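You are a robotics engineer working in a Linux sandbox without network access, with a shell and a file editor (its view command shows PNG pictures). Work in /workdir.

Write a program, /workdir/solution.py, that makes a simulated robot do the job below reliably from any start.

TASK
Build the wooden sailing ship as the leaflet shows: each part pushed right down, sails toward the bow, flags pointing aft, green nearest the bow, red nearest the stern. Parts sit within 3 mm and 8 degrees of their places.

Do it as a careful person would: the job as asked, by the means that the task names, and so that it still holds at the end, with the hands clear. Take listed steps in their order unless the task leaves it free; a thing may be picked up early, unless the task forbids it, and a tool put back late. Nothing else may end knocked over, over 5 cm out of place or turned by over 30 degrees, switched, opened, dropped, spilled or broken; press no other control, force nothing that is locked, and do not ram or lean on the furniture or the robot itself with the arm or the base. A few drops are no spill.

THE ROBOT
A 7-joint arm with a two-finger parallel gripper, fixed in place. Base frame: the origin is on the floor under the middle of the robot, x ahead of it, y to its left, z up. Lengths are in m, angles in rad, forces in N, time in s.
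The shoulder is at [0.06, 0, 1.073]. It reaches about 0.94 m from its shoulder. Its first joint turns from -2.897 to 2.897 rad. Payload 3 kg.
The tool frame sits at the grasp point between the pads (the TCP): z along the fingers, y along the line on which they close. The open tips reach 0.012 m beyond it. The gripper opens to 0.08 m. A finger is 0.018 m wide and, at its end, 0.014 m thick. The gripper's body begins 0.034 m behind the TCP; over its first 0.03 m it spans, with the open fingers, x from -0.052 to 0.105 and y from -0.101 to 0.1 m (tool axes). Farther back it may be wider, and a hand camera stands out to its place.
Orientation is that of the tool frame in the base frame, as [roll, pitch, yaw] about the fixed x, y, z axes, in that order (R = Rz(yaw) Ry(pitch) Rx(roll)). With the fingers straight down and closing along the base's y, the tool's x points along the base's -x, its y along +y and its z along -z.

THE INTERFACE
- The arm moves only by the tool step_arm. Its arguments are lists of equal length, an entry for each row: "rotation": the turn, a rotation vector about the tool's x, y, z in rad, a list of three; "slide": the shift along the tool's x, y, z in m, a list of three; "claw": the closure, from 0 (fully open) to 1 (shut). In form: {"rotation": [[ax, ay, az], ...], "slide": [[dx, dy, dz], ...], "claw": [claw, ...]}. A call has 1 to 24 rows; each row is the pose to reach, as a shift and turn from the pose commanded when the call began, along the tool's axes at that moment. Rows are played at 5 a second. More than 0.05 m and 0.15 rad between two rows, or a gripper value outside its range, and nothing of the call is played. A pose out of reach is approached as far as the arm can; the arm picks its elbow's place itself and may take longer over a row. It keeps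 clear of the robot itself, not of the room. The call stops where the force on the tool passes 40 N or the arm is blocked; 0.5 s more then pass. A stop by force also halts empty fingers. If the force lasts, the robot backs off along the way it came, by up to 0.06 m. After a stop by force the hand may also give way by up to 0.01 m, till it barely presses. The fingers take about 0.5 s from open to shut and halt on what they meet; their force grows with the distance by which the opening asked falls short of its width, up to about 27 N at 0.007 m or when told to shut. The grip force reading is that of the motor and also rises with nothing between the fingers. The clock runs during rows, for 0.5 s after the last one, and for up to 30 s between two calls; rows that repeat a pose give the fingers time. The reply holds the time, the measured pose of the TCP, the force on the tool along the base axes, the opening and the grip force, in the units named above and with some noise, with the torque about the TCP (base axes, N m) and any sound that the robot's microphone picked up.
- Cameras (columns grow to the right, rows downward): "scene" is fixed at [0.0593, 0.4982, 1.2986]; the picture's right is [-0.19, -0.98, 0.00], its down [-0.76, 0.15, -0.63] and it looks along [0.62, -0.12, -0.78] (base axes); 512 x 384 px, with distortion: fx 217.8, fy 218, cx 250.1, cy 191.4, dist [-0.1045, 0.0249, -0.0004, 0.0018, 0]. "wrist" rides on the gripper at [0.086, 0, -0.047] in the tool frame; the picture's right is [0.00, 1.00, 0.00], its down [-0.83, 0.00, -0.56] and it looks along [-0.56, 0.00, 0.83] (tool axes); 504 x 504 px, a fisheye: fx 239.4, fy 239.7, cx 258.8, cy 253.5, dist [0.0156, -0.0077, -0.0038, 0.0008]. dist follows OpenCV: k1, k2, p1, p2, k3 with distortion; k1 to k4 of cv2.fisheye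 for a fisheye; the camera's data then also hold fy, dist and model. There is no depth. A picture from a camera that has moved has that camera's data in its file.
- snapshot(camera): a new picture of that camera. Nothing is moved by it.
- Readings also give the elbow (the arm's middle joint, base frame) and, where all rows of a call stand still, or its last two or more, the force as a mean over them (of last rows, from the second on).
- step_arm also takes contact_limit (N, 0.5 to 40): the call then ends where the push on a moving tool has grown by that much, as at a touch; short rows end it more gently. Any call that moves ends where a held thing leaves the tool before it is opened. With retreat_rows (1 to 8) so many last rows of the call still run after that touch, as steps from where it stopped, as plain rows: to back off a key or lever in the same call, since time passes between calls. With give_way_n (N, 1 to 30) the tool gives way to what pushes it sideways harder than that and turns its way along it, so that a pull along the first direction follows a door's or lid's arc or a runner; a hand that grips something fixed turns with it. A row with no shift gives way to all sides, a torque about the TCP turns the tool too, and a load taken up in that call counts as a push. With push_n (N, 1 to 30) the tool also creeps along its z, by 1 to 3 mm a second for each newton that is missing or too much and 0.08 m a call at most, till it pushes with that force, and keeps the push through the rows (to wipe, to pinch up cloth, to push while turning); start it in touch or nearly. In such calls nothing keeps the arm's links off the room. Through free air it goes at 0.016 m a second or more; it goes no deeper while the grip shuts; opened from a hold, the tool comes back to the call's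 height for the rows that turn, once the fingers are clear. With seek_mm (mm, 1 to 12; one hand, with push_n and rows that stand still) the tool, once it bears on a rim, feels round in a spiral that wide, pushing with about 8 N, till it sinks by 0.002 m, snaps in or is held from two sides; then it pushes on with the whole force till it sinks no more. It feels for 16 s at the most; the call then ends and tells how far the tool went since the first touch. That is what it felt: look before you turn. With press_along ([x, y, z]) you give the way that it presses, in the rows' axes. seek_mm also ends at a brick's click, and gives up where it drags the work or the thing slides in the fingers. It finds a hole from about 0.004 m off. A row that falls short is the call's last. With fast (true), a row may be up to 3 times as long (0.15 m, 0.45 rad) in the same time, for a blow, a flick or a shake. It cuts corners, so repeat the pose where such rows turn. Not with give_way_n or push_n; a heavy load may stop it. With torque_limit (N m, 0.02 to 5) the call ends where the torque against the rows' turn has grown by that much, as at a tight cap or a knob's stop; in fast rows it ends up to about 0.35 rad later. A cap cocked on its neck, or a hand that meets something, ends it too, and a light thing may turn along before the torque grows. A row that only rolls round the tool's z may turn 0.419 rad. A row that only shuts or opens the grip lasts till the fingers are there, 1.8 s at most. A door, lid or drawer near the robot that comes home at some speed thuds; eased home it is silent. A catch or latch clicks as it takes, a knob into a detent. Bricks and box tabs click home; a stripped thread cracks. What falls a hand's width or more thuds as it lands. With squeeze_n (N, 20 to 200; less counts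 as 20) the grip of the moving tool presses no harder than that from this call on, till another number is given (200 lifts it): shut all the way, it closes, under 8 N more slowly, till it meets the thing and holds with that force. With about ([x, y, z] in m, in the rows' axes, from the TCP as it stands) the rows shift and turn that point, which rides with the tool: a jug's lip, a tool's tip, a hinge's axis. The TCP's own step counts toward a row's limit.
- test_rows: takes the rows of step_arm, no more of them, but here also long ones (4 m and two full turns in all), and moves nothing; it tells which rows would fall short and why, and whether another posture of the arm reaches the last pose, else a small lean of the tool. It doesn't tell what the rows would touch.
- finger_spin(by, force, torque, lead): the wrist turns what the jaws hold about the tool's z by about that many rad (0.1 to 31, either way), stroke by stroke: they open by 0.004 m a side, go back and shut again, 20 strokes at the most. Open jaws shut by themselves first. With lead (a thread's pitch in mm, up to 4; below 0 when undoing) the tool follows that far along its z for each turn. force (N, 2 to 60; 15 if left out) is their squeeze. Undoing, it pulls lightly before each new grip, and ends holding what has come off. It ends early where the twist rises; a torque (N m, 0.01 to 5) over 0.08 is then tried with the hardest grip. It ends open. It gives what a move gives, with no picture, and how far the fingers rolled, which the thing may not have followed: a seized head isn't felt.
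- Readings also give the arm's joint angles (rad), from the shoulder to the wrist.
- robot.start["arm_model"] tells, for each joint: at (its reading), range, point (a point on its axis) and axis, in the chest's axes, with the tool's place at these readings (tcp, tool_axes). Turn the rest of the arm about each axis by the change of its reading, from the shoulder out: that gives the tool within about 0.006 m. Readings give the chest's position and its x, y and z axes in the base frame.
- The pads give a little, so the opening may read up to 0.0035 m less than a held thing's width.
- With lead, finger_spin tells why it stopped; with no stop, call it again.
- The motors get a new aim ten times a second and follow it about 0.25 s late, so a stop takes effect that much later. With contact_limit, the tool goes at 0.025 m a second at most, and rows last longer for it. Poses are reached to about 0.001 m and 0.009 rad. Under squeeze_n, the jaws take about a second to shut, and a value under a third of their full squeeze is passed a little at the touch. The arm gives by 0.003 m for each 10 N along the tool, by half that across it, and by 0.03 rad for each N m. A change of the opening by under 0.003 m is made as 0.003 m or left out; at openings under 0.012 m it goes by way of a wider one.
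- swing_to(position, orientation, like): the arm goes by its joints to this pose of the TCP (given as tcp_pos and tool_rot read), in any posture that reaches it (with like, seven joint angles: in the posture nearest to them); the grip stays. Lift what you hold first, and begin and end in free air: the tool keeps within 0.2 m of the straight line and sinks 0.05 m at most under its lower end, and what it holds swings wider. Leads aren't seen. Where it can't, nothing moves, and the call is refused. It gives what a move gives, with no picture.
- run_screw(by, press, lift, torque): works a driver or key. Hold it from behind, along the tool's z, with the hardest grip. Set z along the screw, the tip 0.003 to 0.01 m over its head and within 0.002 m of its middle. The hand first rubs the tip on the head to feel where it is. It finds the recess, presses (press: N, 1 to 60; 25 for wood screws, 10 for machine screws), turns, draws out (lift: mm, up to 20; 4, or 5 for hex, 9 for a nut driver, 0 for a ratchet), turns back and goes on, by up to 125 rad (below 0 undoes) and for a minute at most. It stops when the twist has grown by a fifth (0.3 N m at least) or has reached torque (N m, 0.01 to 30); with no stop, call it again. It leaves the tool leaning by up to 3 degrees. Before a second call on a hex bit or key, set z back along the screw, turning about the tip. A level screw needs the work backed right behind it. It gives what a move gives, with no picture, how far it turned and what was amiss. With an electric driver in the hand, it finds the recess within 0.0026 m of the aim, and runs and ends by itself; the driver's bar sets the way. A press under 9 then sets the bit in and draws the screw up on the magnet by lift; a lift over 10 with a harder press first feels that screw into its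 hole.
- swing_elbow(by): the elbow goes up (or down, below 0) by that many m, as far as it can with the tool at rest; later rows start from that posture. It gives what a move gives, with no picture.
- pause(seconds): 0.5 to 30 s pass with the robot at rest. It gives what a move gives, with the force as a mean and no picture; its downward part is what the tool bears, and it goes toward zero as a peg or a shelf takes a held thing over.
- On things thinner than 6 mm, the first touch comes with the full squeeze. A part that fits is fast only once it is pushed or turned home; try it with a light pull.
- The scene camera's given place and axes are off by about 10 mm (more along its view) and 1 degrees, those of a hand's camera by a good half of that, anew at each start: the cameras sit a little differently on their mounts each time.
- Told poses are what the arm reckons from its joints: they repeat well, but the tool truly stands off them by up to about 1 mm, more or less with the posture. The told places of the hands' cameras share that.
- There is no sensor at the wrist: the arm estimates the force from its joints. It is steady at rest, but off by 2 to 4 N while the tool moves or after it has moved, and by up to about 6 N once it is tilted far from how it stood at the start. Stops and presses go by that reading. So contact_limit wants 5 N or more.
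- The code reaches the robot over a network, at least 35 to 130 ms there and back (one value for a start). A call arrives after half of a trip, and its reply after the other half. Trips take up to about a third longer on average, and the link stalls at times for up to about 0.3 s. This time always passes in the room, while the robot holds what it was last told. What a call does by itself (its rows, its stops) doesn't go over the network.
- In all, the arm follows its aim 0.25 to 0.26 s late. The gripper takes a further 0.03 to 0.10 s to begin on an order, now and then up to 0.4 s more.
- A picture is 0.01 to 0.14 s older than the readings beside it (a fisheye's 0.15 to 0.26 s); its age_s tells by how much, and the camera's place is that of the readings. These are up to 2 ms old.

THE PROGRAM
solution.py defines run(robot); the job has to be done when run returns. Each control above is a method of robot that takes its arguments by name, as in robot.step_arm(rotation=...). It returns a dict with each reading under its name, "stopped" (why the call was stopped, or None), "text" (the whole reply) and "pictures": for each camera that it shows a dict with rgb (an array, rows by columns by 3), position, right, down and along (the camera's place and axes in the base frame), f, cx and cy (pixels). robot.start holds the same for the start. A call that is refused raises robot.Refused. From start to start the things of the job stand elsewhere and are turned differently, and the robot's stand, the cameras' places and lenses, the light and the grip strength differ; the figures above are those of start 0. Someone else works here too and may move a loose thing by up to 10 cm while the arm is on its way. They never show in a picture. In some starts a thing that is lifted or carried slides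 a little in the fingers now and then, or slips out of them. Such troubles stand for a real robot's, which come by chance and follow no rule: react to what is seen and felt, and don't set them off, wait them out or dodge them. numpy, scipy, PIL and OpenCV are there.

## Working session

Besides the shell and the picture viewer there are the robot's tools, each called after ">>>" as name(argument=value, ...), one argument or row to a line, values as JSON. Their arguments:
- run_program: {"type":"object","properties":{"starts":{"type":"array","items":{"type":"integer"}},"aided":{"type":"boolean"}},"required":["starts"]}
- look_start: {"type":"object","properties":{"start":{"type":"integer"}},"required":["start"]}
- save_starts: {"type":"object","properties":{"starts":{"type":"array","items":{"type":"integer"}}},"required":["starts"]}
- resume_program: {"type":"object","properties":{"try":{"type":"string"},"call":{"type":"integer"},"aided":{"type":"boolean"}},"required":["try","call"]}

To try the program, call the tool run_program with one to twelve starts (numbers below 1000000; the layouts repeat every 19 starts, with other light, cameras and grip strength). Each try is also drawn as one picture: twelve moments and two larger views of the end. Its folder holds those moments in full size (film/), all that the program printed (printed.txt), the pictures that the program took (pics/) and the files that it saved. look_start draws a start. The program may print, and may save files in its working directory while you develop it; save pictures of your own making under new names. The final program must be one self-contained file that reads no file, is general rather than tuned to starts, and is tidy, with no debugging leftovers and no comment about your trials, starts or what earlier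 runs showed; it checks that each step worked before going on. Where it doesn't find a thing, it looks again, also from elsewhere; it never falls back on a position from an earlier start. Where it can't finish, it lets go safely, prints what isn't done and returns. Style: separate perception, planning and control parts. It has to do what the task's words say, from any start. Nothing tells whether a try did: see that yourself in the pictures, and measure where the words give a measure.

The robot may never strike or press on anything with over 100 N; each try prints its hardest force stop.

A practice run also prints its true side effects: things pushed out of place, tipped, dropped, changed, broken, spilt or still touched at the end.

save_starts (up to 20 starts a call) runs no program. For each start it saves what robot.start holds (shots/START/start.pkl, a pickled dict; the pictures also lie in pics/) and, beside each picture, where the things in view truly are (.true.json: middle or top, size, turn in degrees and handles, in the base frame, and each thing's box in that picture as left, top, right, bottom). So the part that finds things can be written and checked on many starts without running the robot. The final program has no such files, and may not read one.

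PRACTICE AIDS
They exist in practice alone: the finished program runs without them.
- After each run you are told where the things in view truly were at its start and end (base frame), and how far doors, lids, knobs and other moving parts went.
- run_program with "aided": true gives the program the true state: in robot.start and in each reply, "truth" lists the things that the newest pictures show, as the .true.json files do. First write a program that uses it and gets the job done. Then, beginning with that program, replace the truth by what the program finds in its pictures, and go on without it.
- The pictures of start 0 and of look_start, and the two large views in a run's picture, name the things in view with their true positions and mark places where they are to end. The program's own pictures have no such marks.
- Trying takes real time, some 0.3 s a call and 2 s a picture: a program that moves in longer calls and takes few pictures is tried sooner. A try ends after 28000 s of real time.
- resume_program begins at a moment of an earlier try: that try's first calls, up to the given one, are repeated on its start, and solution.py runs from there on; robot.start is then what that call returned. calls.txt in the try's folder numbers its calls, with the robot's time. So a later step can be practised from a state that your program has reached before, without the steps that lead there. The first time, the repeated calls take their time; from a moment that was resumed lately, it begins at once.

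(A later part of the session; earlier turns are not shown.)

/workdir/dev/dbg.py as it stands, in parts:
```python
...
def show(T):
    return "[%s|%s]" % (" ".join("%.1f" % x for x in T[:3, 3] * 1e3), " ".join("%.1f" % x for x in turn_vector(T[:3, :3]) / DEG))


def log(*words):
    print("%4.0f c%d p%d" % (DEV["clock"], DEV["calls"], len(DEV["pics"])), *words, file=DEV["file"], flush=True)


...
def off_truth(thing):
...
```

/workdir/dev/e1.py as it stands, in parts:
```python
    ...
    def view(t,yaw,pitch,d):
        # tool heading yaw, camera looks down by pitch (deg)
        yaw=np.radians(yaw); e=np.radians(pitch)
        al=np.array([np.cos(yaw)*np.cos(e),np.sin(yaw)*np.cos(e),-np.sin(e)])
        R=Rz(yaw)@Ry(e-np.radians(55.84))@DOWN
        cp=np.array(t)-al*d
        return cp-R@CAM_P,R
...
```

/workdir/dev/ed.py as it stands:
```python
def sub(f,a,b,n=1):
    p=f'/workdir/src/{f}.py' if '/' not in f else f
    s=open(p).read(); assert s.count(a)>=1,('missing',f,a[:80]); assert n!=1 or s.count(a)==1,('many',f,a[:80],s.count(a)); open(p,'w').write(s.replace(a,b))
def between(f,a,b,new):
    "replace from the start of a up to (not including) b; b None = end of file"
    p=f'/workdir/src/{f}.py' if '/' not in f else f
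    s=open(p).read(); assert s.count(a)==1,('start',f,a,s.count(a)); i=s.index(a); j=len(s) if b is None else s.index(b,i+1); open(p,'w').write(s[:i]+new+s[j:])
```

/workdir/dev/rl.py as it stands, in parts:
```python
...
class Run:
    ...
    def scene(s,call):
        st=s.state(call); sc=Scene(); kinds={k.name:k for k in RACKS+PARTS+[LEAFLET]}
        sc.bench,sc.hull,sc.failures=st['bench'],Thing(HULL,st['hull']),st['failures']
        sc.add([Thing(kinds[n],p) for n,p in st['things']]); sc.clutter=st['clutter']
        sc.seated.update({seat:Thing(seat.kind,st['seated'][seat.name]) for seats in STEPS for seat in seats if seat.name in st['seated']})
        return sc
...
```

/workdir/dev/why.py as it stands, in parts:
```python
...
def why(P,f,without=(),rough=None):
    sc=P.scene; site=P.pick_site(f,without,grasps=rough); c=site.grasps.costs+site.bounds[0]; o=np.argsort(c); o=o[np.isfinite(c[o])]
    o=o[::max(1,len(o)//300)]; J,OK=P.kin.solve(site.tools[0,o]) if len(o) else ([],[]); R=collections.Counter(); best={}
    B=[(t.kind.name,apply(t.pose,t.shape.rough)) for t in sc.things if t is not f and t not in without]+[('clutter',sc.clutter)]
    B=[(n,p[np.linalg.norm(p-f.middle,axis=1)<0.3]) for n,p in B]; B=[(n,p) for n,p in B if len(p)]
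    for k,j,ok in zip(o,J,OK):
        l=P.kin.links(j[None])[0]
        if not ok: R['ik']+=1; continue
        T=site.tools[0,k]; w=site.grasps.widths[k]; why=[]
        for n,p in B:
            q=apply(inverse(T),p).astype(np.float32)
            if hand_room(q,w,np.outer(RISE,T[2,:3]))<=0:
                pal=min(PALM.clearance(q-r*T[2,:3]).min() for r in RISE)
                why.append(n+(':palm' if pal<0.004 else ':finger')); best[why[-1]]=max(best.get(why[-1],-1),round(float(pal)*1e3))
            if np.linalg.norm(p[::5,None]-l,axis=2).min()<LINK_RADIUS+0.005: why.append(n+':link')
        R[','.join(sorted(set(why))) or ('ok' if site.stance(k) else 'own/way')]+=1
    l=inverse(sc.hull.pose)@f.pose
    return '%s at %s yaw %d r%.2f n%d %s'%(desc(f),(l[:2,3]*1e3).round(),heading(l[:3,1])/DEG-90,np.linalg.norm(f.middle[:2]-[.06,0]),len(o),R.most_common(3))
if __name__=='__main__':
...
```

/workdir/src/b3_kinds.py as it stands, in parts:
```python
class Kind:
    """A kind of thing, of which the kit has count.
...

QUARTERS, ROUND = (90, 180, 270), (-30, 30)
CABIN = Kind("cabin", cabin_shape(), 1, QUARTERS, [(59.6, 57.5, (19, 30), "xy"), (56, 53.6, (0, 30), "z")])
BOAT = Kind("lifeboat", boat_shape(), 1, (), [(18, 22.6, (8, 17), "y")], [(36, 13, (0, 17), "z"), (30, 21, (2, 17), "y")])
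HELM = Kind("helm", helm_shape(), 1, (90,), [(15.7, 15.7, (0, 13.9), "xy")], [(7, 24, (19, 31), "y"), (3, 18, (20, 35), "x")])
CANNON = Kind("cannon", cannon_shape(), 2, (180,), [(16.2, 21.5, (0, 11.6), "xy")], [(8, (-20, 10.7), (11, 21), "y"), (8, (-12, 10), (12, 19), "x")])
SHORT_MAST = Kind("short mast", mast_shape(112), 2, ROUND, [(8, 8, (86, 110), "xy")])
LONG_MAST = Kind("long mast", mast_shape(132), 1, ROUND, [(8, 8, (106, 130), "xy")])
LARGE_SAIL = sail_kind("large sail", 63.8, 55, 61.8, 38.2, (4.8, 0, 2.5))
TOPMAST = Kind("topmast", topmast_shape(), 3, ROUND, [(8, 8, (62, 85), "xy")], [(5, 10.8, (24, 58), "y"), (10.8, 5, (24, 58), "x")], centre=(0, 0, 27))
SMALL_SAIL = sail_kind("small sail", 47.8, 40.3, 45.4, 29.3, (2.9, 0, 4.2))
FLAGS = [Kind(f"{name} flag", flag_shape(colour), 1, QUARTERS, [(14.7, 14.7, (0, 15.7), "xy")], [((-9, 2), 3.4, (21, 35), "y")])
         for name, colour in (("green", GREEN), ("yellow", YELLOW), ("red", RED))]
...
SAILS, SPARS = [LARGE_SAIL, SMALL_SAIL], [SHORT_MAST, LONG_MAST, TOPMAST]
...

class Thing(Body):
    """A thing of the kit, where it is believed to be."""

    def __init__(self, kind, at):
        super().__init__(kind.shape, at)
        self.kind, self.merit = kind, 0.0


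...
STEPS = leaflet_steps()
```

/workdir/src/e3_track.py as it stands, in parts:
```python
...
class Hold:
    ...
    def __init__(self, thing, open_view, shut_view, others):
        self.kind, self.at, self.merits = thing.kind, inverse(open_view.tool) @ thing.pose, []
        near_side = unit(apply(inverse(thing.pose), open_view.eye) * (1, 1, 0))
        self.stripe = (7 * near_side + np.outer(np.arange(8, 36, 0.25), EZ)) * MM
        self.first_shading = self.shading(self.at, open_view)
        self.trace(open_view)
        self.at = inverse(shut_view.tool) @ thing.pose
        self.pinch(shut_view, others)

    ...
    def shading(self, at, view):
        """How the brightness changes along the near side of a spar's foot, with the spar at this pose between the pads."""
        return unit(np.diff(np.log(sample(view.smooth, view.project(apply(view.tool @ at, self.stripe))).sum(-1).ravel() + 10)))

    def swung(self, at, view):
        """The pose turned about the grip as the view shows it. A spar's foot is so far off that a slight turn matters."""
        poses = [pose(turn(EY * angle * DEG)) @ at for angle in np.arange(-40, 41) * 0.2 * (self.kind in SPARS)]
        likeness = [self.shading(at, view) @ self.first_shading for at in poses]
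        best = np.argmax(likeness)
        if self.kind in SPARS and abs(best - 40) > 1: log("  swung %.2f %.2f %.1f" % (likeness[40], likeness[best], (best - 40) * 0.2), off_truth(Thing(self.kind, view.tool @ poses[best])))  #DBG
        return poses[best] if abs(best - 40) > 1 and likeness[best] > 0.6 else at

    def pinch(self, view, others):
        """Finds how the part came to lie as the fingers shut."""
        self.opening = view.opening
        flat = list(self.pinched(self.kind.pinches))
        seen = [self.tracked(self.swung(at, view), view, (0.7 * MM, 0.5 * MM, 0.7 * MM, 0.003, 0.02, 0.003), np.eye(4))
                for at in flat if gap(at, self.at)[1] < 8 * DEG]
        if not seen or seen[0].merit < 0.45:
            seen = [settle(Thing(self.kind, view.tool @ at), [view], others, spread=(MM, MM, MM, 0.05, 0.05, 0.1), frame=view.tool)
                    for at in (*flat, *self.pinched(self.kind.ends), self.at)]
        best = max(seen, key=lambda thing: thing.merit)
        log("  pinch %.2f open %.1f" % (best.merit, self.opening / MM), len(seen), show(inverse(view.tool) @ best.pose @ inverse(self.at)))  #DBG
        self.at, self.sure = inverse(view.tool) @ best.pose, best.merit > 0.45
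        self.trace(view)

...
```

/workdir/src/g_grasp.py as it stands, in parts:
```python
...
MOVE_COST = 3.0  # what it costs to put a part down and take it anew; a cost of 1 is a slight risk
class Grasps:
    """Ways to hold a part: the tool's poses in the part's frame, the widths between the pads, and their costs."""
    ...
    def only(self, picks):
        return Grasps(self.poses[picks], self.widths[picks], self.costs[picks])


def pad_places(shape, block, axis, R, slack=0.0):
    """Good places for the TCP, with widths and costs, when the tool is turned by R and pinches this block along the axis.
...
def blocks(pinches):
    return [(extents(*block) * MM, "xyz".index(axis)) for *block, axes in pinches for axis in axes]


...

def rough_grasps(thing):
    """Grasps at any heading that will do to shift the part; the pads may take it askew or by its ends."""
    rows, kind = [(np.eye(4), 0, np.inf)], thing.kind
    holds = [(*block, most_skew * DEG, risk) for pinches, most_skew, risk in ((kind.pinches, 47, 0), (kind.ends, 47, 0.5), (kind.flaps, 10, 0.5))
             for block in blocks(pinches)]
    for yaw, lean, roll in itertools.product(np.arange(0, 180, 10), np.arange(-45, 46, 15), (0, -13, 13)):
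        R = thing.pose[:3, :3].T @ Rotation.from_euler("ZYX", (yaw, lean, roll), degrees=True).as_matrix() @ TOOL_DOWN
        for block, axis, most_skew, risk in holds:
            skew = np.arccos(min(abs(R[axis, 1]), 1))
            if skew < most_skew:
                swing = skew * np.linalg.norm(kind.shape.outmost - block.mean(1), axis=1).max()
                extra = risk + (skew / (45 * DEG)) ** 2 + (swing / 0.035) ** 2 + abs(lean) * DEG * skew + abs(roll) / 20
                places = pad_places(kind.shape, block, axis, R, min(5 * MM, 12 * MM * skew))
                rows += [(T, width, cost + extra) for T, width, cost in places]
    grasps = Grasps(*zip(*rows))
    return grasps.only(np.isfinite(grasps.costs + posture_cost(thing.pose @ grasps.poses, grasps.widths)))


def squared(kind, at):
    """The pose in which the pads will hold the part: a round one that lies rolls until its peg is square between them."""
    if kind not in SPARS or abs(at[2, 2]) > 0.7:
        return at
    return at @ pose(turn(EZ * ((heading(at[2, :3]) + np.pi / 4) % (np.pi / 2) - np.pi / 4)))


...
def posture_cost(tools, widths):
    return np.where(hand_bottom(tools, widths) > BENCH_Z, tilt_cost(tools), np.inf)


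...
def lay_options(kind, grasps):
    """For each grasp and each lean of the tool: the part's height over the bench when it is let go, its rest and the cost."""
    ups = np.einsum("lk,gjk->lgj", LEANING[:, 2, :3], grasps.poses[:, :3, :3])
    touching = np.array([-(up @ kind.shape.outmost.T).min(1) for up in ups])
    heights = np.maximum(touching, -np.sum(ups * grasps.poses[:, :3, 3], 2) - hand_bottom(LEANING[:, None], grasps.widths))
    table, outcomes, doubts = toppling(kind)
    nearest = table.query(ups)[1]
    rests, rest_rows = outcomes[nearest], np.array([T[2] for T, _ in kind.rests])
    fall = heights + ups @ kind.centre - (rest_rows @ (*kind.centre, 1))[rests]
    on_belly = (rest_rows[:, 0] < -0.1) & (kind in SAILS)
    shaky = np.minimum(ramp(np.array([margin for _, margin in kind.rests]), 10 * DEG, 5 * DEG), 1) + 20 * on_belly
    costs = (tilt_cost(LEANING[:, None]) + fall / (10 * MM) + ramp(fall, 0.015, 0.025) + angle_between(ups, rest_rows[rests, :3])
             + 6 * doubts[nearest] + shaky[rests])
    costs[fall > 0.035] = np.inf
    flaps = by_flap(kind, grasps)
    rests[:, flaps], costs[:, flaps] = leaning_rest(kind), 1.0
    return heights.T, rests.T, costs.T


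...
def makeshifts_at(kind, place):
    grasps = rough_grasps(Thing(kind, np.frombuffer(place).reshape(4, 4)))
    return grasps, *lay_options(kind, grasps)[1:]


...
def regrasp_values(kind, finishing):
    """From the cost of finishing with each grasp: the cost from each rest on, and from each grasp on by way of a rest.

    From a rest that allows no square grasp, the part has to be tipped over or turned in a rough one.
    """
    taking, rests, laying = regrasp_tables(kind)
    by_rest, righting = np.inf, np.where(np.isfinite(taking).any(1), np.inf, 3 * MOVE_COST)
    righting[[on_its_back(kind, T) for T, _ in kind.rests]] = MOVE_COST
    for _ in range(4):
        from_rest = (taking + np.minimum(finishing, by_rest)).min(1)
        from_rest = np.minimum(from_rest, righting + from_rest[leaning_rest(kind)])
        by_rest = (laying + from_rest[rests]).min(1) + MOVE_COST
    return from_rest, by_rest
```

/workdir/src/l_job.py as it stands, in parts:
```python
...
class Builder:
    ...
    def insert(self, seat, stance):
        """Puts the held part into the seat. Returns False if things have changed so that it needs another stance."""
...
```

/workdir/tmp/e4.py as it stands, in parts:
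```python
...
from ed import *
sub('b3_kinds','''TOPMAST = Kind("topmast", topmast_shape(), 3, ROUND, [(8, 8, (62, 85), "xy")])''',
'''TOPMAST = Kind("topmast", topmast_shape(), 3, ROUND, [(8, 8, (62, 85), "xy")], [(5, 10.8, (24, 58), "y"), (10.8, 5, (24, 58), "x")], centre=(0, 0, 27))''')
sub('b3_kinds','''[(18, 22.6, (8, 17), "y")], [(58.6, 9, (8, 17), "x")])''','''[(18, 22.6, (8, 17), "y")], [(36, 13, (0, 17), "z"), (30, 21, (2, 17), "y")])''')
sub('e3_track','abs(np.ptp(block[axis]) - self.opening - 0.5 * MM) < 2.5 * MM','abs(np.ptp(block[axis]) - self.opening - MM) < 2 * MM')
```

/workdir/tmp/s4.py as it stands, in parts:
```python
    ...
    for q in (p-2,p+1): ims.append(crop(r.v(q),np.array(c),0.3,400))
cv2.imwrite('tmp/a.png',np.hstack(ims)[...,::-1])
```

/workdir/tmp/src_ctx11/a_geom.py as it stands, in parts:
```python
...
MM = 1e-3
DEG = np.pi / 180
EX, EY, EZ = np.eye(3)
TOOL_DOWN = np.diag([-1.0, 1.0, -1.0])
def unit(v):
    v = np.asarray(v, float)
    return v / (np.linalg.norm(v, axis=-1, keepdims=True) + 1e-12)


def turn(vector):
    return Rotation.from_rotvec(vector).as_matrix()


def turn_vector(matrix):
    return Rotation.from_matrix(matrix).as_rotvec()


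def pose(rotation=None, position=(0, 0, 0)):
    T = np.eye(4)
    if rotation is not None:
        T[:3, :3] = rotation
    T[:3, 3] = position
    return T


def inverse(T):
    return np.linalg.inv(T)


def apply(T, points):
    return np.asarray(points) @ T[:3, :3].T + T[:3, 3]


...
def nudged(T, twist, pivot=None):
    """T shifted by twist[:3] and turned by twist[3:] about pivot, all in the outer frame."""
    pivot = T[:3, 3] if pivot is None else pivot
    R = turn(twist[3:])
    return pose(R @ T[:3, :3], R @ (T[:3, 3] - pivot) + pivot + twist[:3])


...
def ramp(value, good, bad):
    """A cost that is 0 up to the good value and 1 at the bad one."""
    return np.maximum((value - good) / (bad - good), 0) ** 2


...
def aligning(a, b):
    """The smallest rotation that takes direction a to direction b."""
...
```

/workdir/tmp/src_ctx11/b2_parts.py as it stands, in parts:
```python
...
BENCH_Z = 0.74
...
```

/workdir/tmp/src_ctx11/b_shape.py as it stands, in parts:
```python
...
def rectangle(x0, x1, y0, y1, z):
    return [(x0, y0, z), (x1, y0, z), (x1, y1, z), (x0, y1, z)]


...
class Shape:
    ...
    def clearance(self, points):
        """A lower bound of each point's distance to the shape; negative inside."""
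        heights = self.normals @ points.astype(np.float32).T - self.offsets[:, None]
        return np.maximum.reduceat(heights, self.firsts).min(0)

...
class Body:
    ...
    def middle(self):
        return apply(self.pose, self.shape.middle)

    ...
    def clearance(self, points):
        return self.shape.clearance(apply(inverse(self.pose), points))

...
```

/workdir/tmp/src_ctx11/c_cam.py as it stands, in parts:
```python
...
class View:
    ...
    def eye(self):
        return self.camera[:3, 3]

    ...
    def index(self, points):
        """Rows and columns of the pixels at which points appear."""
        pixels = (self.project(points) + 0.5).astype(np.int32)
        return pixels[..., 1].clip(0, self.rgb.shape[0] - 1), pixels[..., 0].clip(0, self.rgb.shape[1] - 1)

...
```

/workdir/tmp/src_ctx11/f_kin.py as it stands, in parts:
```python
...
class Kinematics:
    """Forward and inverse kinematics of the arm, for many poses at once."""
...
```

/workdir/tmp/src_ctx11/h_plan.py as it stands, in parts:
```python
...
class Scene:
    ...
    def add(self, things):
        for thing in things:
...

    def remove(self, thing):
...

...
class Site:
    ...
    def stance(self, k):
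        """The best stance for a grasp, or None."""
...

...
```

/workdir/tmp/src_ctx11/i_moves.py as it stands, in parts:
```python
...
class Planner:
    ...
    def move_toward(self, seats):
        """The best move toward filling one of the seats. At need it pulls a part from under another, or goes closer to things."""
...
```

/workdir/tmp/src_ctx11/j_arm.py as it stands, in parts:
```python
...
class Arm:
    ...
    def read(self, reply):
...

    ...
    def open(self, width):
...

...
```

```bash
cd /workdir; python - <<'E'
import sys; sys.path.insert(0,'dev')
from ed import *
between('e3_track','    def swung(self, at, view):','    def pinch(self, view, others):','''    def swung(self, at, view):
        """The pose turned about the grip as the view shows it, for a spar that was taken lying: it swings at any touch."""
        poses = [pose(turn(EY * angle * DEG)) @ at for angle in sorted(np.arange(-8, 8.1, 0.25), key=abs)]
        likeness = [self.shading(at, view) @ self.first_shading for at in poses] if self.swings else [0]
        best = np.argmax(likeness)
        if best > 2: log("  swung %.2f %.2f" % (likeness[0], likeness[best]), show(poses[best] @ inverse(at)), off_truth(Thing(self.kind, view.tool @ poses[best])))  #DBG
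        return poses[best] if likeness[best] > 0.6 else at

''')
sub('e3_track','''        self.first_shading = self.shading(self.at, open_view)
''','''        self.swings, self.first_shading = lying_spar(thing.kind, thing.pose), self.shading(self.at, open_view)
''')
sub('g_grasp','''    if kind not in SPARS or abs(at[2, 2]) > 0.7:
''','''    if not lying_spar(kind, at):
''')
sub('b3_kinds','''class Thing(Body):''','''def lying_spar(kind, at):
    return kind in SPARS and abs(at[2, 2]) < 0.7


class Thing(Body):''')
sub('b3_kinds','''QUARTERS, ROUND = (90, 180, 270), (-30, 30)
''','''def spar_kind(name, shape, count, thickness, shaft, **more):
    """It is held by the peg at its top, or at need by its round shaft."""
    top, stretches = shape.size[2] / MM, [(z, z + 26) for z in np.linspace(shaft[0], shaft[1] - 26, 3)]
    ends = [hold for stretch in stretches for hold in ((5, thickness, stretch, "y"), (thickness, 5, stretch, "x"))]
    return Kind(name, shape, count, (-30, 30), [(8, 8, (top - 26 + more.pop("clear", 0), top - 2), "xy")], ends, **more)


QUARTERS = (90, 180, 270)
''') if 0 else None
E
cat tmp/r6.py; OMP_NUM_THREADS=1 python tmp/r6.py | cut -c1-160; cat tmp/r7.py
```

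```text
import sys; sys.path.insert(0,'/workdir/dev')
from common import *
for kind in PARTS[:-2]:
    if kind is LONG_MAST: continue
    g=grasps_of(kind); fin=tilt_cost(g.poses)
    fr,br=regrasp_values(kind,fin); taking,rests,laying=regrasp_tables(kind)
    print(kind.name,len(g))
    seen=set()
    for k,(T,m) in enumerate(kind.rests):
        key=(round(T[2,2],1),round(fr[k],0))
        if key in seen: continue
        seen.add(key)
        tot=taking[k]+np.minimum(fin,br); j=tot.argmin()
        s='  up(%.2f %.2f %.2f) m%d cost %.1f'%(*T[2,:3],m/DEG,fr[k])
        if np.isfinite(tot[j]):
            tool=squared(kind,T)@g.poses[j]
            s+=' take %.1f tilt %.0f w%.0f'%(taking[k,j],np.degrees(np.arccos(-tool[2,2])),g.widths[j]*1e3)
            if fin[j]<=br[j]: s+=' direct tilt %.0f'%np.degrees(np.arccos(-g.poses[j,2,2]))
            else:
                l=(laying[j]+fr[rests[j]]).argmin(); s+=' lay lean %d cost %.1f -> up(%.2f %.2f %.2f)'%(l*5-55,laying[j,l],*kind.rests[rests[j,l]][0][2,:3])
        print(s)
cabin 3100
  up(0.00 1.00 0.07) m26 cost 2.2 take 1.0 tilt 41 w60 direct tilt 45
  up(0.00 0.00 1.00) m58 cost 0.1 take 0.1 tilt 0 w58 direct tilt 0
  up(0.20 0.00 -0.98) m25 cost 7.6 take 1.1 tilt 33 w58 lay lean -30 cost 1.3 -> up(1.00 0.00 0.07)
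lifeboat 1000
  up(-0.00 0.96 0.29) m39 cost 9.1
  up(0.00 0.00 1.00) m33 cost 0.1 take 0.1 tilt 0 w23 direct tilt 0
  up(-0.00 -0.00 -1.00) m57 cost inf
helm 1982
  up(-0.00 0.99 0.17) m23 cost 2.2 take 1.0 tilt 35 w16 direct tilt 45
  up(0.53 0.85 0.00) m8 cost 9.2
  up(0.96 0.00 -0.27) m20 cost 7.7 take 1.3 tilt 34 w16 lay lean 55 cost 3.2 -> up(0.00 0.00 1.00)
  up(0.00 0.00 1.00) m28 cost 0.2 take 0.2 tilt 0 w16 direct tilt 0
  up(-0.00 -0.00 -1.00) m2 cost 7.8 take 0.8 tilt 36 w16 lay lean 30 cost 1.8 -> up(-0.00 -0.99 0.17)
cannon 1852
  up(-0.00 0.83 0.55) m12 cost 1.0 take 0.6 tilt 29 w16 direct tilt 27
  up(0.85 0.00 -0.53) m17 cost 7.0 take 1.0 tilt 32 w22 lay lean 0 cost 0.2 -> up(1.00 0.00 0.00)
  up(-0.42 0.84 0.36) m1 cost 2.6 take 1.5 tilt 32 w16 direct tilt 45
  up(0.03 -1.00 -0.04) m15 cost 2.6 take 1.5 tilt 47 w16 direct tilt 45
  up(0.81 -0.02 -0.59) m21 cost 7.1 take 0.7 tilt 18 w22 lay lean 15 cost 0.5 -> up(1.00 0.00 0.00)
  up(0.00 0.00 1.00) m40 cost 0.3 take 0.3 tilt 0 w16 direct tilt 0
short mast 998
  up(0.26 0.97 0.00) m14 cost 3.6 take 2.5 tilt 45 w8 direct tilt 45
  up(0.00 0.00 1.00) m2 cost 0.2 take 0.2 tilt 0 w8 direct tilt 0
  up(-0.00 -0.00 -1.00) m2 cost 9.2
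large sail 812
  up(0.91 0.41 0.00) m2 cost 4.0
  up(0.00 0.04 -1.00) m20 cost 5.7 take 0.7 tilt 2 w6 lay lean -55 cost 1.0 -> up(0.77 0.00 0.63)
  up(0.77 0.00 0.63) m32 cost 1.0 take 0.6 tilt 24 w18 direct tilt 27
  up(1.00 0.00 0.00) m6 cost 3.1 take 1.9 tilt 45 w18 direct tilt 45
  up(-0.47 0.00 -0.88) m9 cost 6.2 take 1.2 tilt 28 w6 lay lean -55 cost 1.0 -> up(0.77 0.00 0.63)
  up(-0.95 0.00 -0.32) m22 cost 3.7 take 2.0 tilt 55 w18 direct tilt 54
topmast 996
  up(0.83 0.55 -0.12) m9 cost 10.0 take 1.8 tilt 25 w8 lay lean 55 cost 5.0 -> up(0.00 0.00 1.00)
  up(0.00 -0.99 -0.15) m2 cost 17.8 take 1.8 tilt 18 w8 lay lean 55 cost 12.8 -> up(0.00 0.00 1.00)
  up(0.00 0.00 1.00) m26 cost 0.2 take 0.2 tilt 0 w8 direct tilt 0
  up(0.00 -0.00 -1.00) m2 cost 9.2
small sail 866
  up(0.84 -0.54 0.00) m8 cost 3.8
  up(0.81 -0.55 0.18) m1 cost 3.8
  up(-0.23 -0.97 0.06) m0 cost 9.8
  up(0.68 0.00 0.73) m35 cost 0.8 take 0.6 tilt 25 w18 direct tilt 18
  up(1.00 0.00 0.00) m11 cost 3.1 take 1.9 tilt 45 w18 direct tilt 45
  up(-0.00 -0.00 -1.00) m32 cost 5.5 take 0.8 tilt 0 w6 lay lean -55 cost 1.0 -> up(0.68 0.00 0.73)
  up(-0.92 0.00 -0.38) m6 cost 10.1 take 0.6 tilt 23 w18 lay lean 20 cost 0.9 -> up(-0.00 -0.00 -1.00)
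green flag 1984
  up(-0.00 -0.96 -0.27) m3 cost 6.2 take 0.3 tilt 16 w15 lay lean 0 cost 0.2 -> up(-0.00 -1.00 0.00)
  up(0.31 0.00 -0.95) m3 cost 7.6 take 0.8 tilt 36 w15 lay lean 40 cost 2.8 -> up(0.81 0.00 0.59)
  up(0.00 0.00 1.00) m19 cost 0.1 take 0.1 tilt 0 w15 direct tilt 0
  up(-0.00 -1.00 0.00) m11 cost 2.8 take 1.6 tilt 45 w15 direct tilt 45
  up(0.81 0.00 0.59) m23 cost 1.0 take 0.6 tilt 27 w15 direct tilt 27
import sys; sys.path.insert(0,'/workdir/dev')
from common import *
for kind in eval(sys.argv[1]):
    g=grasps_of(kind); fin=tilt_cost(g.poses)
    fr,br=regrasp_values(kind,fin)
    print(kind.name)
    seen=set()
    for k,(T,m) in enumerate(kind.rests):
        key=(round(T[2,2],1),round(fr[k],0))
        if key in seen or fr[k]<6: continue
        seen.add(key)
        th=Thing(kind,squared(kind,pose(turn(EZ*0.07),(0.5,0.2,BENCH_Z))@T))
        G,rests,costs=makeshifts(th)
        if not len(G): print('  up(%.2f %.2f %.2f) none'%tuple(T[2,:3])); continue
        tot=costs+fr[rests]+(G.costs+posture_cost(th.pose@G.poses,G.widths))[:,None]+3
        j,l=np.unravel_index(tot.argmin(),tot.shape); tool=th.pose@G.poses[j]
        up=(LEANING[l]@inverse(G.poses[j]))[2,:3]
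        print('  up(%.2f %.2f %.2f) m%d square %.1f rough %.1f'%(*T[2,:3],m/DEG,fr[k],tot.min()),'take %.1f tilt %.0f w%.0f'%(G.costs[j],np.degrees(np.arccos(-tool[2,2])),G.widths[j]*1e3),(G.poses[j,:3,3]*1e3).round(),'lay lean %d cost %.1f at up(%.2f %.2f %.2f) -> up(%.2f %.2f %.2f)'%(l*5-55,costs[j,l],*up,*kind.rests[rests[j,l]][0][2,:3]))
```

```bash
cd /workdir; python - <<'E'
import sys; sys.path.insert(0,'dev')
from ed import *
sub('b3_kinds','''QUARTERS, ROUND = (90, 180, 270), (-30, 30)
''','''def shaft_holds(thickness, *middles):
    return [(*sizes, (z - 15, z + 15), axis) for z in middles for sizes, axis in (((5, thickness), "y"), ((thickness, 5), "x"))]


QUARTERS, ROUND = (90, 180, 270), (-30, 30)
''')
sub('b3_kinds','[(8, 8, (86, 110), "xy")])','[(8, 8, (86, 110), "xy")], shaft_holds(11.8, 33, 62))')
sub('b3_kinds','[(8, 8, (106, 130), "xy")])','[(8, 8, (106, 130), "xy")], shaft_holds(11.8, 33, 72))')
sub('b3_kinds','[(5, 10.8, (24, 58), "y"), (10.8, 5, (24, 58), "x")], centre','shaft_holds(10.8, 41), centre')
between('g_grasp','def rough_grasps(thing):','def squared(kind, at):','''def rough_grasps(thing):
    """Grasps at any heading that will do to shift the part, and what they become as the pads turn it square between them."""
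    rows, kind = [(np.eye(4), np.eye(4), 0, np.inf)], thing.kind
    holds = [(*block, most_skew * DEG, risk) for pinches, most_skew, risk in ((kind.pinches, 47, 0), (kind.ends, 47, 0.5), (kind.flaps, 10, 0.5))
             for block in blocks(pinches)]
    for yaw, lean, roll in itertools.product(np.arange(0, 180, 10), np.arange(-45, 46, 15), (0, -13, 13)):
        R = thing.pose[:3, :3].T @ Rotation.from_euler("ZYX", (yaw, lean, roll), degrees=True).as_matrix() @ TOOL_DOWN
        for block, axis, most_skew, risk in holds:
            skew = np.arccos(min(abs(R[axis, 1]), 1))
            if skew < most_skew:
                swing = skew * np.linalg.norm(kind.shape.outmost - block.mean(1), axis=1).max()
                extra = risk + (skew / (45 * DEG)) ** 2 + (swing / 0.035) ** 2 + abs(lean) * DEG * skew + abs(roll) / 20
                squaring = np.r_[0, 0, 0, turn_vector(aligning(R[:, 1], np.eye(3)[axis] * np.sign(R[axis, 1])))]
                places = pad_places(kind.shape, block, axis, R, min(5 * MM, 12 * MM * skew))
                rows += [(T, nudged(T, squaring, block.mean(1)), width, cost + extra) for T, width, cost in places]
    open_poses, shut_poses, widths, costs = map(np.array, zip(*rows))
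    fit_in = np.isfinite(costs + posture_cost(thing.pose @ open_poses, widths))
    return [Grasps(poses, widths, costs).only(fit_in) for poses in (open_poses, shut_poses)]


''')
sub('g_grasp','''    grasps = rough_grasps(Thing(kind, np.frombuffer(place).reshape(4, 4)))
    return grasps, *lay_options(kind, grasps)[1:]''','''    grasps, shut = rough_grasps(Thing(kind, np.frombuffer(place).reshape(4, 4)))
    return grasps, *lay_options(kind, shut)[1:]''')
sub('g_grasp','np.inf, 3 * MOVE_COST)','np.inf, 5 * MOVE_COST)')
sub('g_grasp','''    shaky = np.minimum(ramp(np.array([margin for _, margin in kind.rests]), 10 * DEG, 5 * DEG), 1) + 20 * on_belly
''','''    margins = np.array([margin for _, margin in kind.rests])
    on_end = (margins < 5 * DEG) & (np.abs(rest_rows[:, 2]) > 0.9)
    shaky = np.minimum(ramp(margins, 10 * DEG, 5 * DEG), 1) + 20 * (on_belly | on_end)
''')
E
grep -n "def nudged" -A6 src/a_geom.py; grep -n "def ramp" -A4 src/a_geom.py; time OMP_NUM_THREADS=1 python tmp/r7.py "[BOAT,HELM,TOPMAST,SHORT_MAST]" | cut -c1-190
```

```text
55:def nudged(T, twist, pivot=None):
56-    """T shifted by twist[:3] and turned by twist[3:] about pivot, all in the outer frame."""
57-    pivot = T[:3, 3] if pivot is None else pivot
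58-    R = turn(twist[3:])
59-    return pose(R @ T[:3, :3], R @ (T[:3, 3] - pivot) + pivot + twist[:3])
60-
61-
84:def ramp(value, good, bad):
85-    """A cost that is 0 up to the good value and 1 at the bad one."""
86-    return np.maximum((value - good) / (bad - good), 0) ** 2
87-
88-
lifeboat
  up(-0.00 0.96 0.29) m39 square 15.1 rough 19.6 take 0.8 tilt 0 w30 [-2.  5. 10.] lay lean 0 cost 0.6 at up(0.00 0.96 0.29) -> up(-0.00 0.96 0.29)
  up(-0.00 -0.00 -1.00) m57 square inf rough 20.0 take 1.5 tilt 45 w27 [-14.   1.   1.] lay lean -50 cost 14.3 at up(-0.99 0.10 0.09) -> up(0.00 0.00 1.00)
helm
  up(0.53 0.85 0.00) m8 square 15.2 rough 6.3 take 0.9 tilt 0 w32 [3. 4. 7.] lay lean 10 cost 0.2 at up(0.52 0.84 0.17) -> up(-0.00 0.99 0.17)
  up(0.96 0.00 -0.27) m20 square 7.7 rough 10.6 take 0.8 tilt 45 w19 [11.  0. 11.] lay lean -45 cost 5.5 at up(0.27 0.07 0.96) -> up(0.00 0.00 1.00)
  up(-0.00 -0.00 -1.00) m2 square 7.8 rough 7.9 take 0.1 tilt 30 w18 [ 0. -1.  6.] lay lean 35 cost 2.1 at up(0.06 -0.90 -0.42) -> up(-0.00 -0.99 0.17)
topmast
  up(0.83 0.55 -0.12) m9 square 10.0 rough 7.2 take 1.2 tilt 30 w13 [ 6. -0. 46.] lay lean 55 cost 2.3 at up(0.20 -0.04 0.98) -> up(0.00 0.00 1.00)
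  up(0.00 -0.99 -0.15) m2 square 17.8 rough 7.4 take 1.4 tilt 45 w16 [-1. -6. 45.] lay lean -45 cost 1.6 at up(-0.10 -0.15 0.98) -> up(0.00 0.00 1.00)
  up(0.00 -0.00 -1.00) m2 square 15.2 rough 27.5 take 2.7 tilt 45 w18 [ 7.  2. 36.] lay lean 35 cost 3.1 at up(0.96 0.24 -0.17) -> up(0.99 0.00 -0.15)
short mast
  up(-0.00 -0.00 -1.00) m2 square 15.2 rough 13.5 take 1.0 tilt 45 w14 [-3. -0. 33.] lay lean 40 cost 4.7 at up(-0.99 -0.07 -0.09) -> up(-0.97 -0.26 0.00)
real	0m12.014s
user	0m11.736s
sys	0m0.271s
```

```bash
cd /workdir; python - <<'E'
import sys; sys.path.insert(0,'dev')
from ed import *
sub('g_grasp','np.inf, 5 * MOVE_COST)','np.inf, 7 * MOVE_COST)')
E
OMP_NUM_THREADS=1 python tmp/r7.py "[BOAT]" | cut -c1-190
cat > dev/t_drop.py <<'E'
"t_drop.py SEED N KINDS: plans for parts that have fallen at random on their way"
import sys,re; sys.path.insert(0,'/workdir/dev')
from rl import *
RUNS=[(27,s) for s in (171,176,177,179,182,184,185,189)]+[(26,s) for s in (153,154,155,156,164,167,169)]
def desc(f):
    a, r = np.degrees(np.arctan2(-f.pose[2, 0], f.pose[2, 2])), np.degrees(np.arcsin(np.clip(f.pose[2, 1], -1, 1)))
    return f.kind.name + ("" if abs(a) + abs(r) < 8 else " a%d r%d" % (a, r)) + "@%.0f,%.0f" % tuple(f.middle[:2] * 1e3)
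def case(seed,kinds):
    rng=np.random.default_rng(seed); run,st=RUNS[rng.integers(len(RUNS))]; r=Run(run,st); kind=kinds[seed%len(kinds)]
    M=[(int(m[1]),m[2],float(m[3]),float(m[4])) for l in open(r.dir+'/log.txt') for m in [re.match(r' *\d+ c(\d+) p\d+ MOVE (.*)@(-?\d+),(-?\d+) -> .* direct',l)] if m and m[2].startswith(kind.name)]
    c,_,x,y=M[rng.integers(len(M))]; sc=r.scene(c); th=min((t for t in sc.loose if t.kind is kind),key=lambda t:np.hypot(t.middle[0]-x/1e3,t.middle[1]-y/1e3))
    seats=next(filter(None,([s for s in ss if s not in sc.seated] for ss in STEPS)))
    sc.remove(th); first=th.middle
    while True:
        w=np.array([m for _,m in kind.rests])**2*np.array([abs(T[2,2])<.95 or kind not in SPARS for T,_ in kind.rests]); T=kind.rests[rng.choice(len(w),p=w/w.sum())][0]
        xy=(first+rng.uniform(0,1)*(sc.hull.middle-first))[:2]+rng.normal(0,.04,2)
        new=Thing(kind,squared(kind,pose(turn(EZ*rng.uniform(0,7)),(*xy,BENCH_Z))@T))
        if apply(inverse(sc.bench),new.middle)[1]>.03 and all(o.clearance(new.skin).min()>MM for o in sc.things): break
    for o in [o for o in sc.loose if any(o.kind is s.kind for s in seats)]: sc.remove(o)
    sc.add([new]); return r,sc,new,[s for s in seats if s.kind is kind][:1]
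if __name__=='__main__':
  kinds=eval(sys.argv[3]); seeds=eval(sys.argv[1]) if ',' in sys.argv[1] else range(int(sys.argv[1]),int(sys.argv[1])+int(sys.argv[2]))
  for seed in seeds:
    r,sc,new,seats=case(seed,kinds); t=time.time(); pl=Planner(Kinematics(r.d['start']),sc); mv=pl.move_toward(seats)
    print(seed,r.dir[-3:],desc(new),'hull %.0f'%(sc.hull.clearance(new.skin).min()*1e3),'->',('%.1f %s w%.0f c%.1f'%(mv.cost,'' if mv.thing is new else desc(mv.thing),mv.stance.width*1e3,sc.caution)) if mv.thing else 'NONE','%.0fs'%(time.time()-t),flush=True)
E
K="[BOAT,HELM,CANNON,SHORT_MAST,LONG_MAST,LARGE_SAIL,TOPMAST,SMALL_SAIL,FLAGS[0],FLAGS[2]]"
(OMP_NUM_THREADS=1 timeout 560 python dev/t_drop.py 0 60 "$K" > tmp/o1.txt 2>&1 & OMP_NUM_THREADS=1 timeout 560 python dev/t_drop.py 60 60 "$K" > tmp/o2.txt 2>&1; wait); cat tmp/o1.txt tmp/o2.txt | wc -l; cat tmp/o1.txt tmp/o2.txt | grep -E "NONE|c0.1|Error|-> [23][0-9]"
```

```text
lifeboat
  up(-0.00 0.96 0.29) m39 square 21.1 rough 21.0 take 1.7 tilt 30 w44 [-4.  7. 13.] lay lean 55 cost 15.6 at up(-0.90 -0.04 0.44) -> up(0.00 0.00 1.00)
  up(-0.00 -0.00 -1.00) m57 square inf rough 20.0 take 1.5 tilt 45 w27 [-14.   1.   1.] lay lean -50 cost 14.3 at up(-0.99 0.10 0.09) -> up(0.00 0.00 1.00)
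76
2 164 cannon a-126 r-1@390,592 hull 9 -> NONE 24s
3 164 short mast a-89 r0@346,861 hull 122 -> NONE 42s
4 155 long mast a89 r0@612,368 hull 10 -> 19.4  w20 c0.1 19s
5 155 large sail a-50 r0@748,530 hull 124 -> 20.7  w20 c1.0 14s
6 185 topmast a97 r0@717,325 hull 63 -> 20.1  w24 c1.0 18s
13 167 short mast a89 r0@313,678 hull 53 -> NONE 28s
14 177 long mast a-89 r0@748,232 hull 10 -> NONE 34s
20 167 lifeboat a0 r-72@285,345 hull 89 -> 21.9  w28 c1.0 8s
26 164 topmast a-180 r-82@608,399 hull 8 -> NONE 32s
30 176 lifeboat a0 r-72@162,452 hull 98 -> 23.7  w46 c1.0 9s
33 167 short mast a89 r0@340,569 hull 11 -> NONE 32s
34 171 long mast a0 r-90@463,766 hull 88 -> NONE 41s
36 184 topmast a-97 r0@484,404 hull 4 -> NONE 49s
37 177 small sail a-180 r0@673,-38 hull 23 -> NONE 14s
40 153 lifeboat a0 r72@403,444 hull 5 -> 30.9 topmast@345,412 w8 c1.0 24s
42 176 cannon a-89 r0@509,430 hull 4 -> 21.4 topmast@550,422 w8 c1.0 13s
60 177 lifeboat a0 r72@493,9 hull 118 -> 24.4  w45 c1.0 9s
63 185 short mast a0 r-90@479,671 hull 14 -> NONE 35s
64 189 long mast a0 r-90@320,736 hull 14 -> NONE 36s
65 177 large sail a-180 r2@751,187 hull 3 -> 19.4  w18 c0.1 7s
66 169 topmast a97 r0@796,338 hull 105 -> 20.1  w22 c1.0 18s
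70 154 lifeboat a-180 r0@261,528 hull 27 -> 30.0 large sail@131,604 w22 c1.0 26s
73 164 short mast a0 r-90@411,718 hull 7 -> NONE 34s
74 177 long mast a0 r90@764,263 hull 3 -> NONE 33s
76 153 topmast a-96 r0@392,406 hull 40 -> 21.9 red flag@378,358 w15 c0.1 28s
84 154 long mast a89 r0@264,620 hull 6 -> 29.7 large sail@131,604 w22 c1.0 34s
85 155 large sail a-180 r-2@673,-5 hull 14 -> NONE 8s
89 164 red flag a-54 r0@440,530 hull 20 -> NONE 135s
90 154 lifeboat a-180 r0@344,464 hull 7 -> 23.8  w43 c1.0 10s
```

```bash
cd /workdir; cat > tmp/s6.py <<'E'
import sys; sys.path.insert(0,'/workdir/dev')
from t_drop import *
K=[BOAT,HELM,CANNON,SHORT_MAST,LONG_MAST,LARGE_SAIL,TOPMAST,SMALL_SAIL,FLAGS[0],FLAGS[2]]
def draw(sc,new,extra=()):
    im=np.full((300,300,3),255,np.uint8); px=lambda P:((P[:,:2]-new.middle[:2])*(1,-1)*600+150).astype(int)
    P=np.concatenate([apply(t.pose,t.shape.rough) for t in sc.things if t is not new]+[sc.clutter]); P=P[np.argsort(P[:,2])]
    for (x,y),z in zip(px(P),P[:,2]): cv2.circle(im,(int(x),int(y)),2,[int(c) for c in cv2.applyColorMap(np.uint8([[min(255,(z-.74)*1200+20)]]),cv2.COLORMAP_VIRIDIS)[0,0]],-1)
    for Q,col in [(apply(new.pose,new.shape.rough),(0,0,255)),*extra]:
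        for x,y in px(Q): cv2.circle(im,(int(x),int(y)),1,col,-1)
    d=unit(-new.middle[:2]+(0.06,0))*(1,-1); cv2.arrowedLine(im,(270,270),(int(270+25*d[0]),int(270+25*d[1])),(0,0,0),1)
    cv2.rectangle(im,(0,0),(299,299),(0,0,0)); return im
if __name__=='__main__':
  ims=[]
  for seed in (2,3,13,14,26,33,34,36,37,63,64,73,74,85,89):
    r,sc,new,seats=case(seed,K); im=draw(sc,new); cv2.putText(im,'%d r%.2f'%(seed,np.hypot(new.middle[0]-.06,new.middle[1])),(5,15),0,.5,(0,0,0)); ims.append(im)
  cv2.imwrite('tmp/a.png',np.vstack([np.hstack(ims[k:k+5]) for k in (0,5,10)]))
E
OMP_NUM_THREADS=1 python tmp/s6.py; sed -n '/def palm_shape/,/^PALM_FRONT/p' src/b2_parts.py; grep -n "^FINGER" -B1 -A3 src/b2_parts.py; cat src/f_kin.py | sed -n '/def solve/,$p'
```

```text
Still running in the background as job /tmp/bash_jobs.1000/3438678cdaff (pid 10765).
```

View /workdir/tmp/a.png

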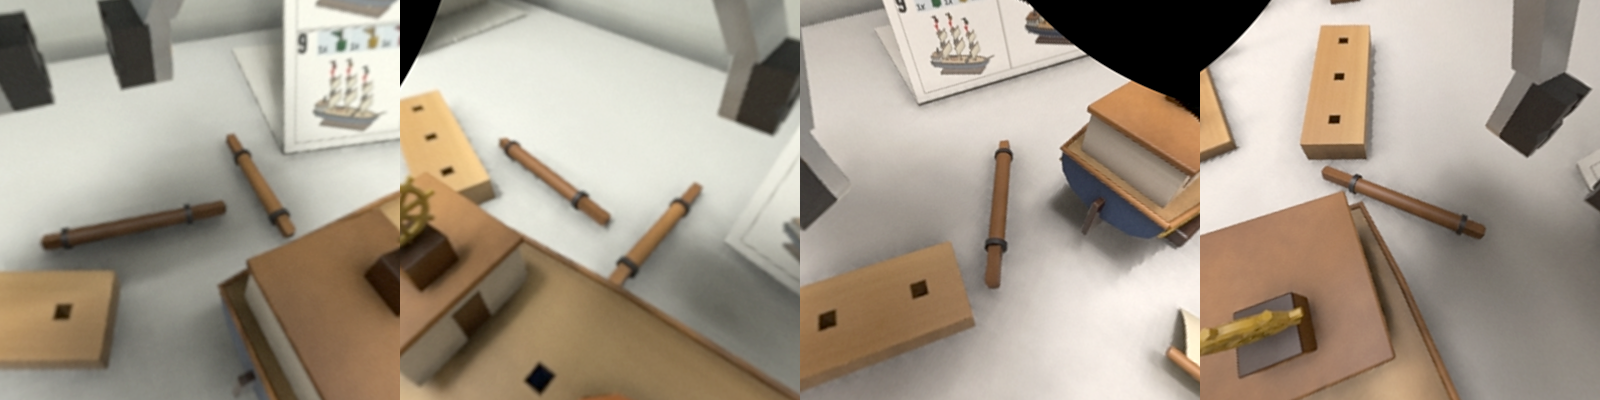

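```bash
cd /workdir; kill -- -$(cat /tmp/bash_jobs.1000/3438678cdaff/pid); python - <<'E'
s=open('tmp/s6.py').read()
a=s.index("    for (x,y),z in zip"); b=s.index("    for Q,col")
s=s[:a]+"""    C=cv2.applyColorMap(np.clip((P[:,2:]-.74)*1200+20,0,255).astype(np.uint8),cv2.COLORMAP_VIRIDIS)[:,0].tolist()
    for (x,y),c in zip(px(P).tolist(),C): cv2.circle(im,(x,y),2,c,-1)
"""+s[b:]
s=s.replace("for x,y in px(Q):","for x,y in px(Q).tolist():")
open('tmp/s6.py','w').write(s)
E
OMP_NUM_THREADS=1 timeout 200 python tmp/s6.py; sed -n '/def palm_shape/,/^PALM_FRONT/p' src/b2_parts.py; grep -n "^FINGER" -B1 -A3 src/b2_parts.py; cat src/f_kin.py | sed -n '/def solve/,$p'
```

```text
def palm_shape():
    """The gripper's body, its camera and the wrist's last link."""
    return Shape([Solid([rectangle(-21, 21, -102, 102, -34), rectangle(-32, 32, -104, 104, -108)], GREY),
                  box((-53, -25), 38, (-82, -44), DARK), box((70, 106), 40, (-84, -60), DARK),
                  Solid([rectangle(70, 106, -20, 20, -60), rectangle(78, 97, -20, 20, -47)], DARK),
                  Solid([rectangle(74, 80, -8, 8, -62), rectangle(25, 80, -8, 8, -100)], DARK),
                  rod((0, 0, -108), (0, 0, -165), 46, GREY), box(66, (-95, 98), (-152, -108), GREY)], 10 * MM)


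FINGER = finger_shape()
PALM = palm_shape()
PALM_FRONT = Shape(PALM.solids[:1], 20 * MM)
121-
122:FINGER = finger_shape()
123-PALM = palm_shape()
124-PALM_FRONT = Shape(PALM.solids[:1], 20 * MM)
125-
    def solve(self, targets, seeds=None, margin=0.1, steps=32):
        """Joint angles for the targets, and whether each is reached with that margin to the joints' ends."""
        targets = np.asarray(targets)
        rest = self.natural(targets)
        low, high = self.low + margin, self.high - margin
        q = np.clip(rest if seeds is None else np.broadcast_to(seeds, rest.shape), low, high)
        for step in range(steps + 1):
            tools, points, axes = self.forward(q)
            spin = turn_vector(targets[:, :3, :3] @ tools[:, :3, :3].transpose(0, 2, 1))
            error = np.concatenate([targets[:, :3, 3] - tools[:, :3, 3], 0.3 * spin], 1)
            if step == steps:
                break
            J = np.concatenate([np.cross(axes, tools[:, None, :3, 3] - points), 0.3 * axes], 2).transpose(0, 2, 1)
            wish = np.zeros_like(q)
            if step < steps - 10:
                wish[:, 2] = -0.2 * q[:, 2]
                wish += np.maximum(low + 0.3 - q, 0) * 0.4 - np.maximum(q - high + 0.3, 0) * 0.4
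            free = np.ones_like(q)
            for _ in range(2):
                Jf = J * free[:, None]
                rhs = error - (Jf @ wish[..., None])[..., 0]
                gain = np.linalg.solve(Jf @ Jf.transpose(0, 2, 1) + 3e-4 * np.eye(6), rhs[..., None])
                move = (Jf.transpose(0, 2, 1) @ gain)[..., 0] + wish * free
                free = free * ~(((q <= low) & (move < 0)) | ((q >= high) & (move > 0)))
            move *= np.minimum(1, 0.4 / (np.abs(move).max(1, keepdims=True) + 1e-9))
            q = np.clip(q + move, low, high)
        return q, np.linalg.norm(error, axis=1) < 1.5 * MM
```

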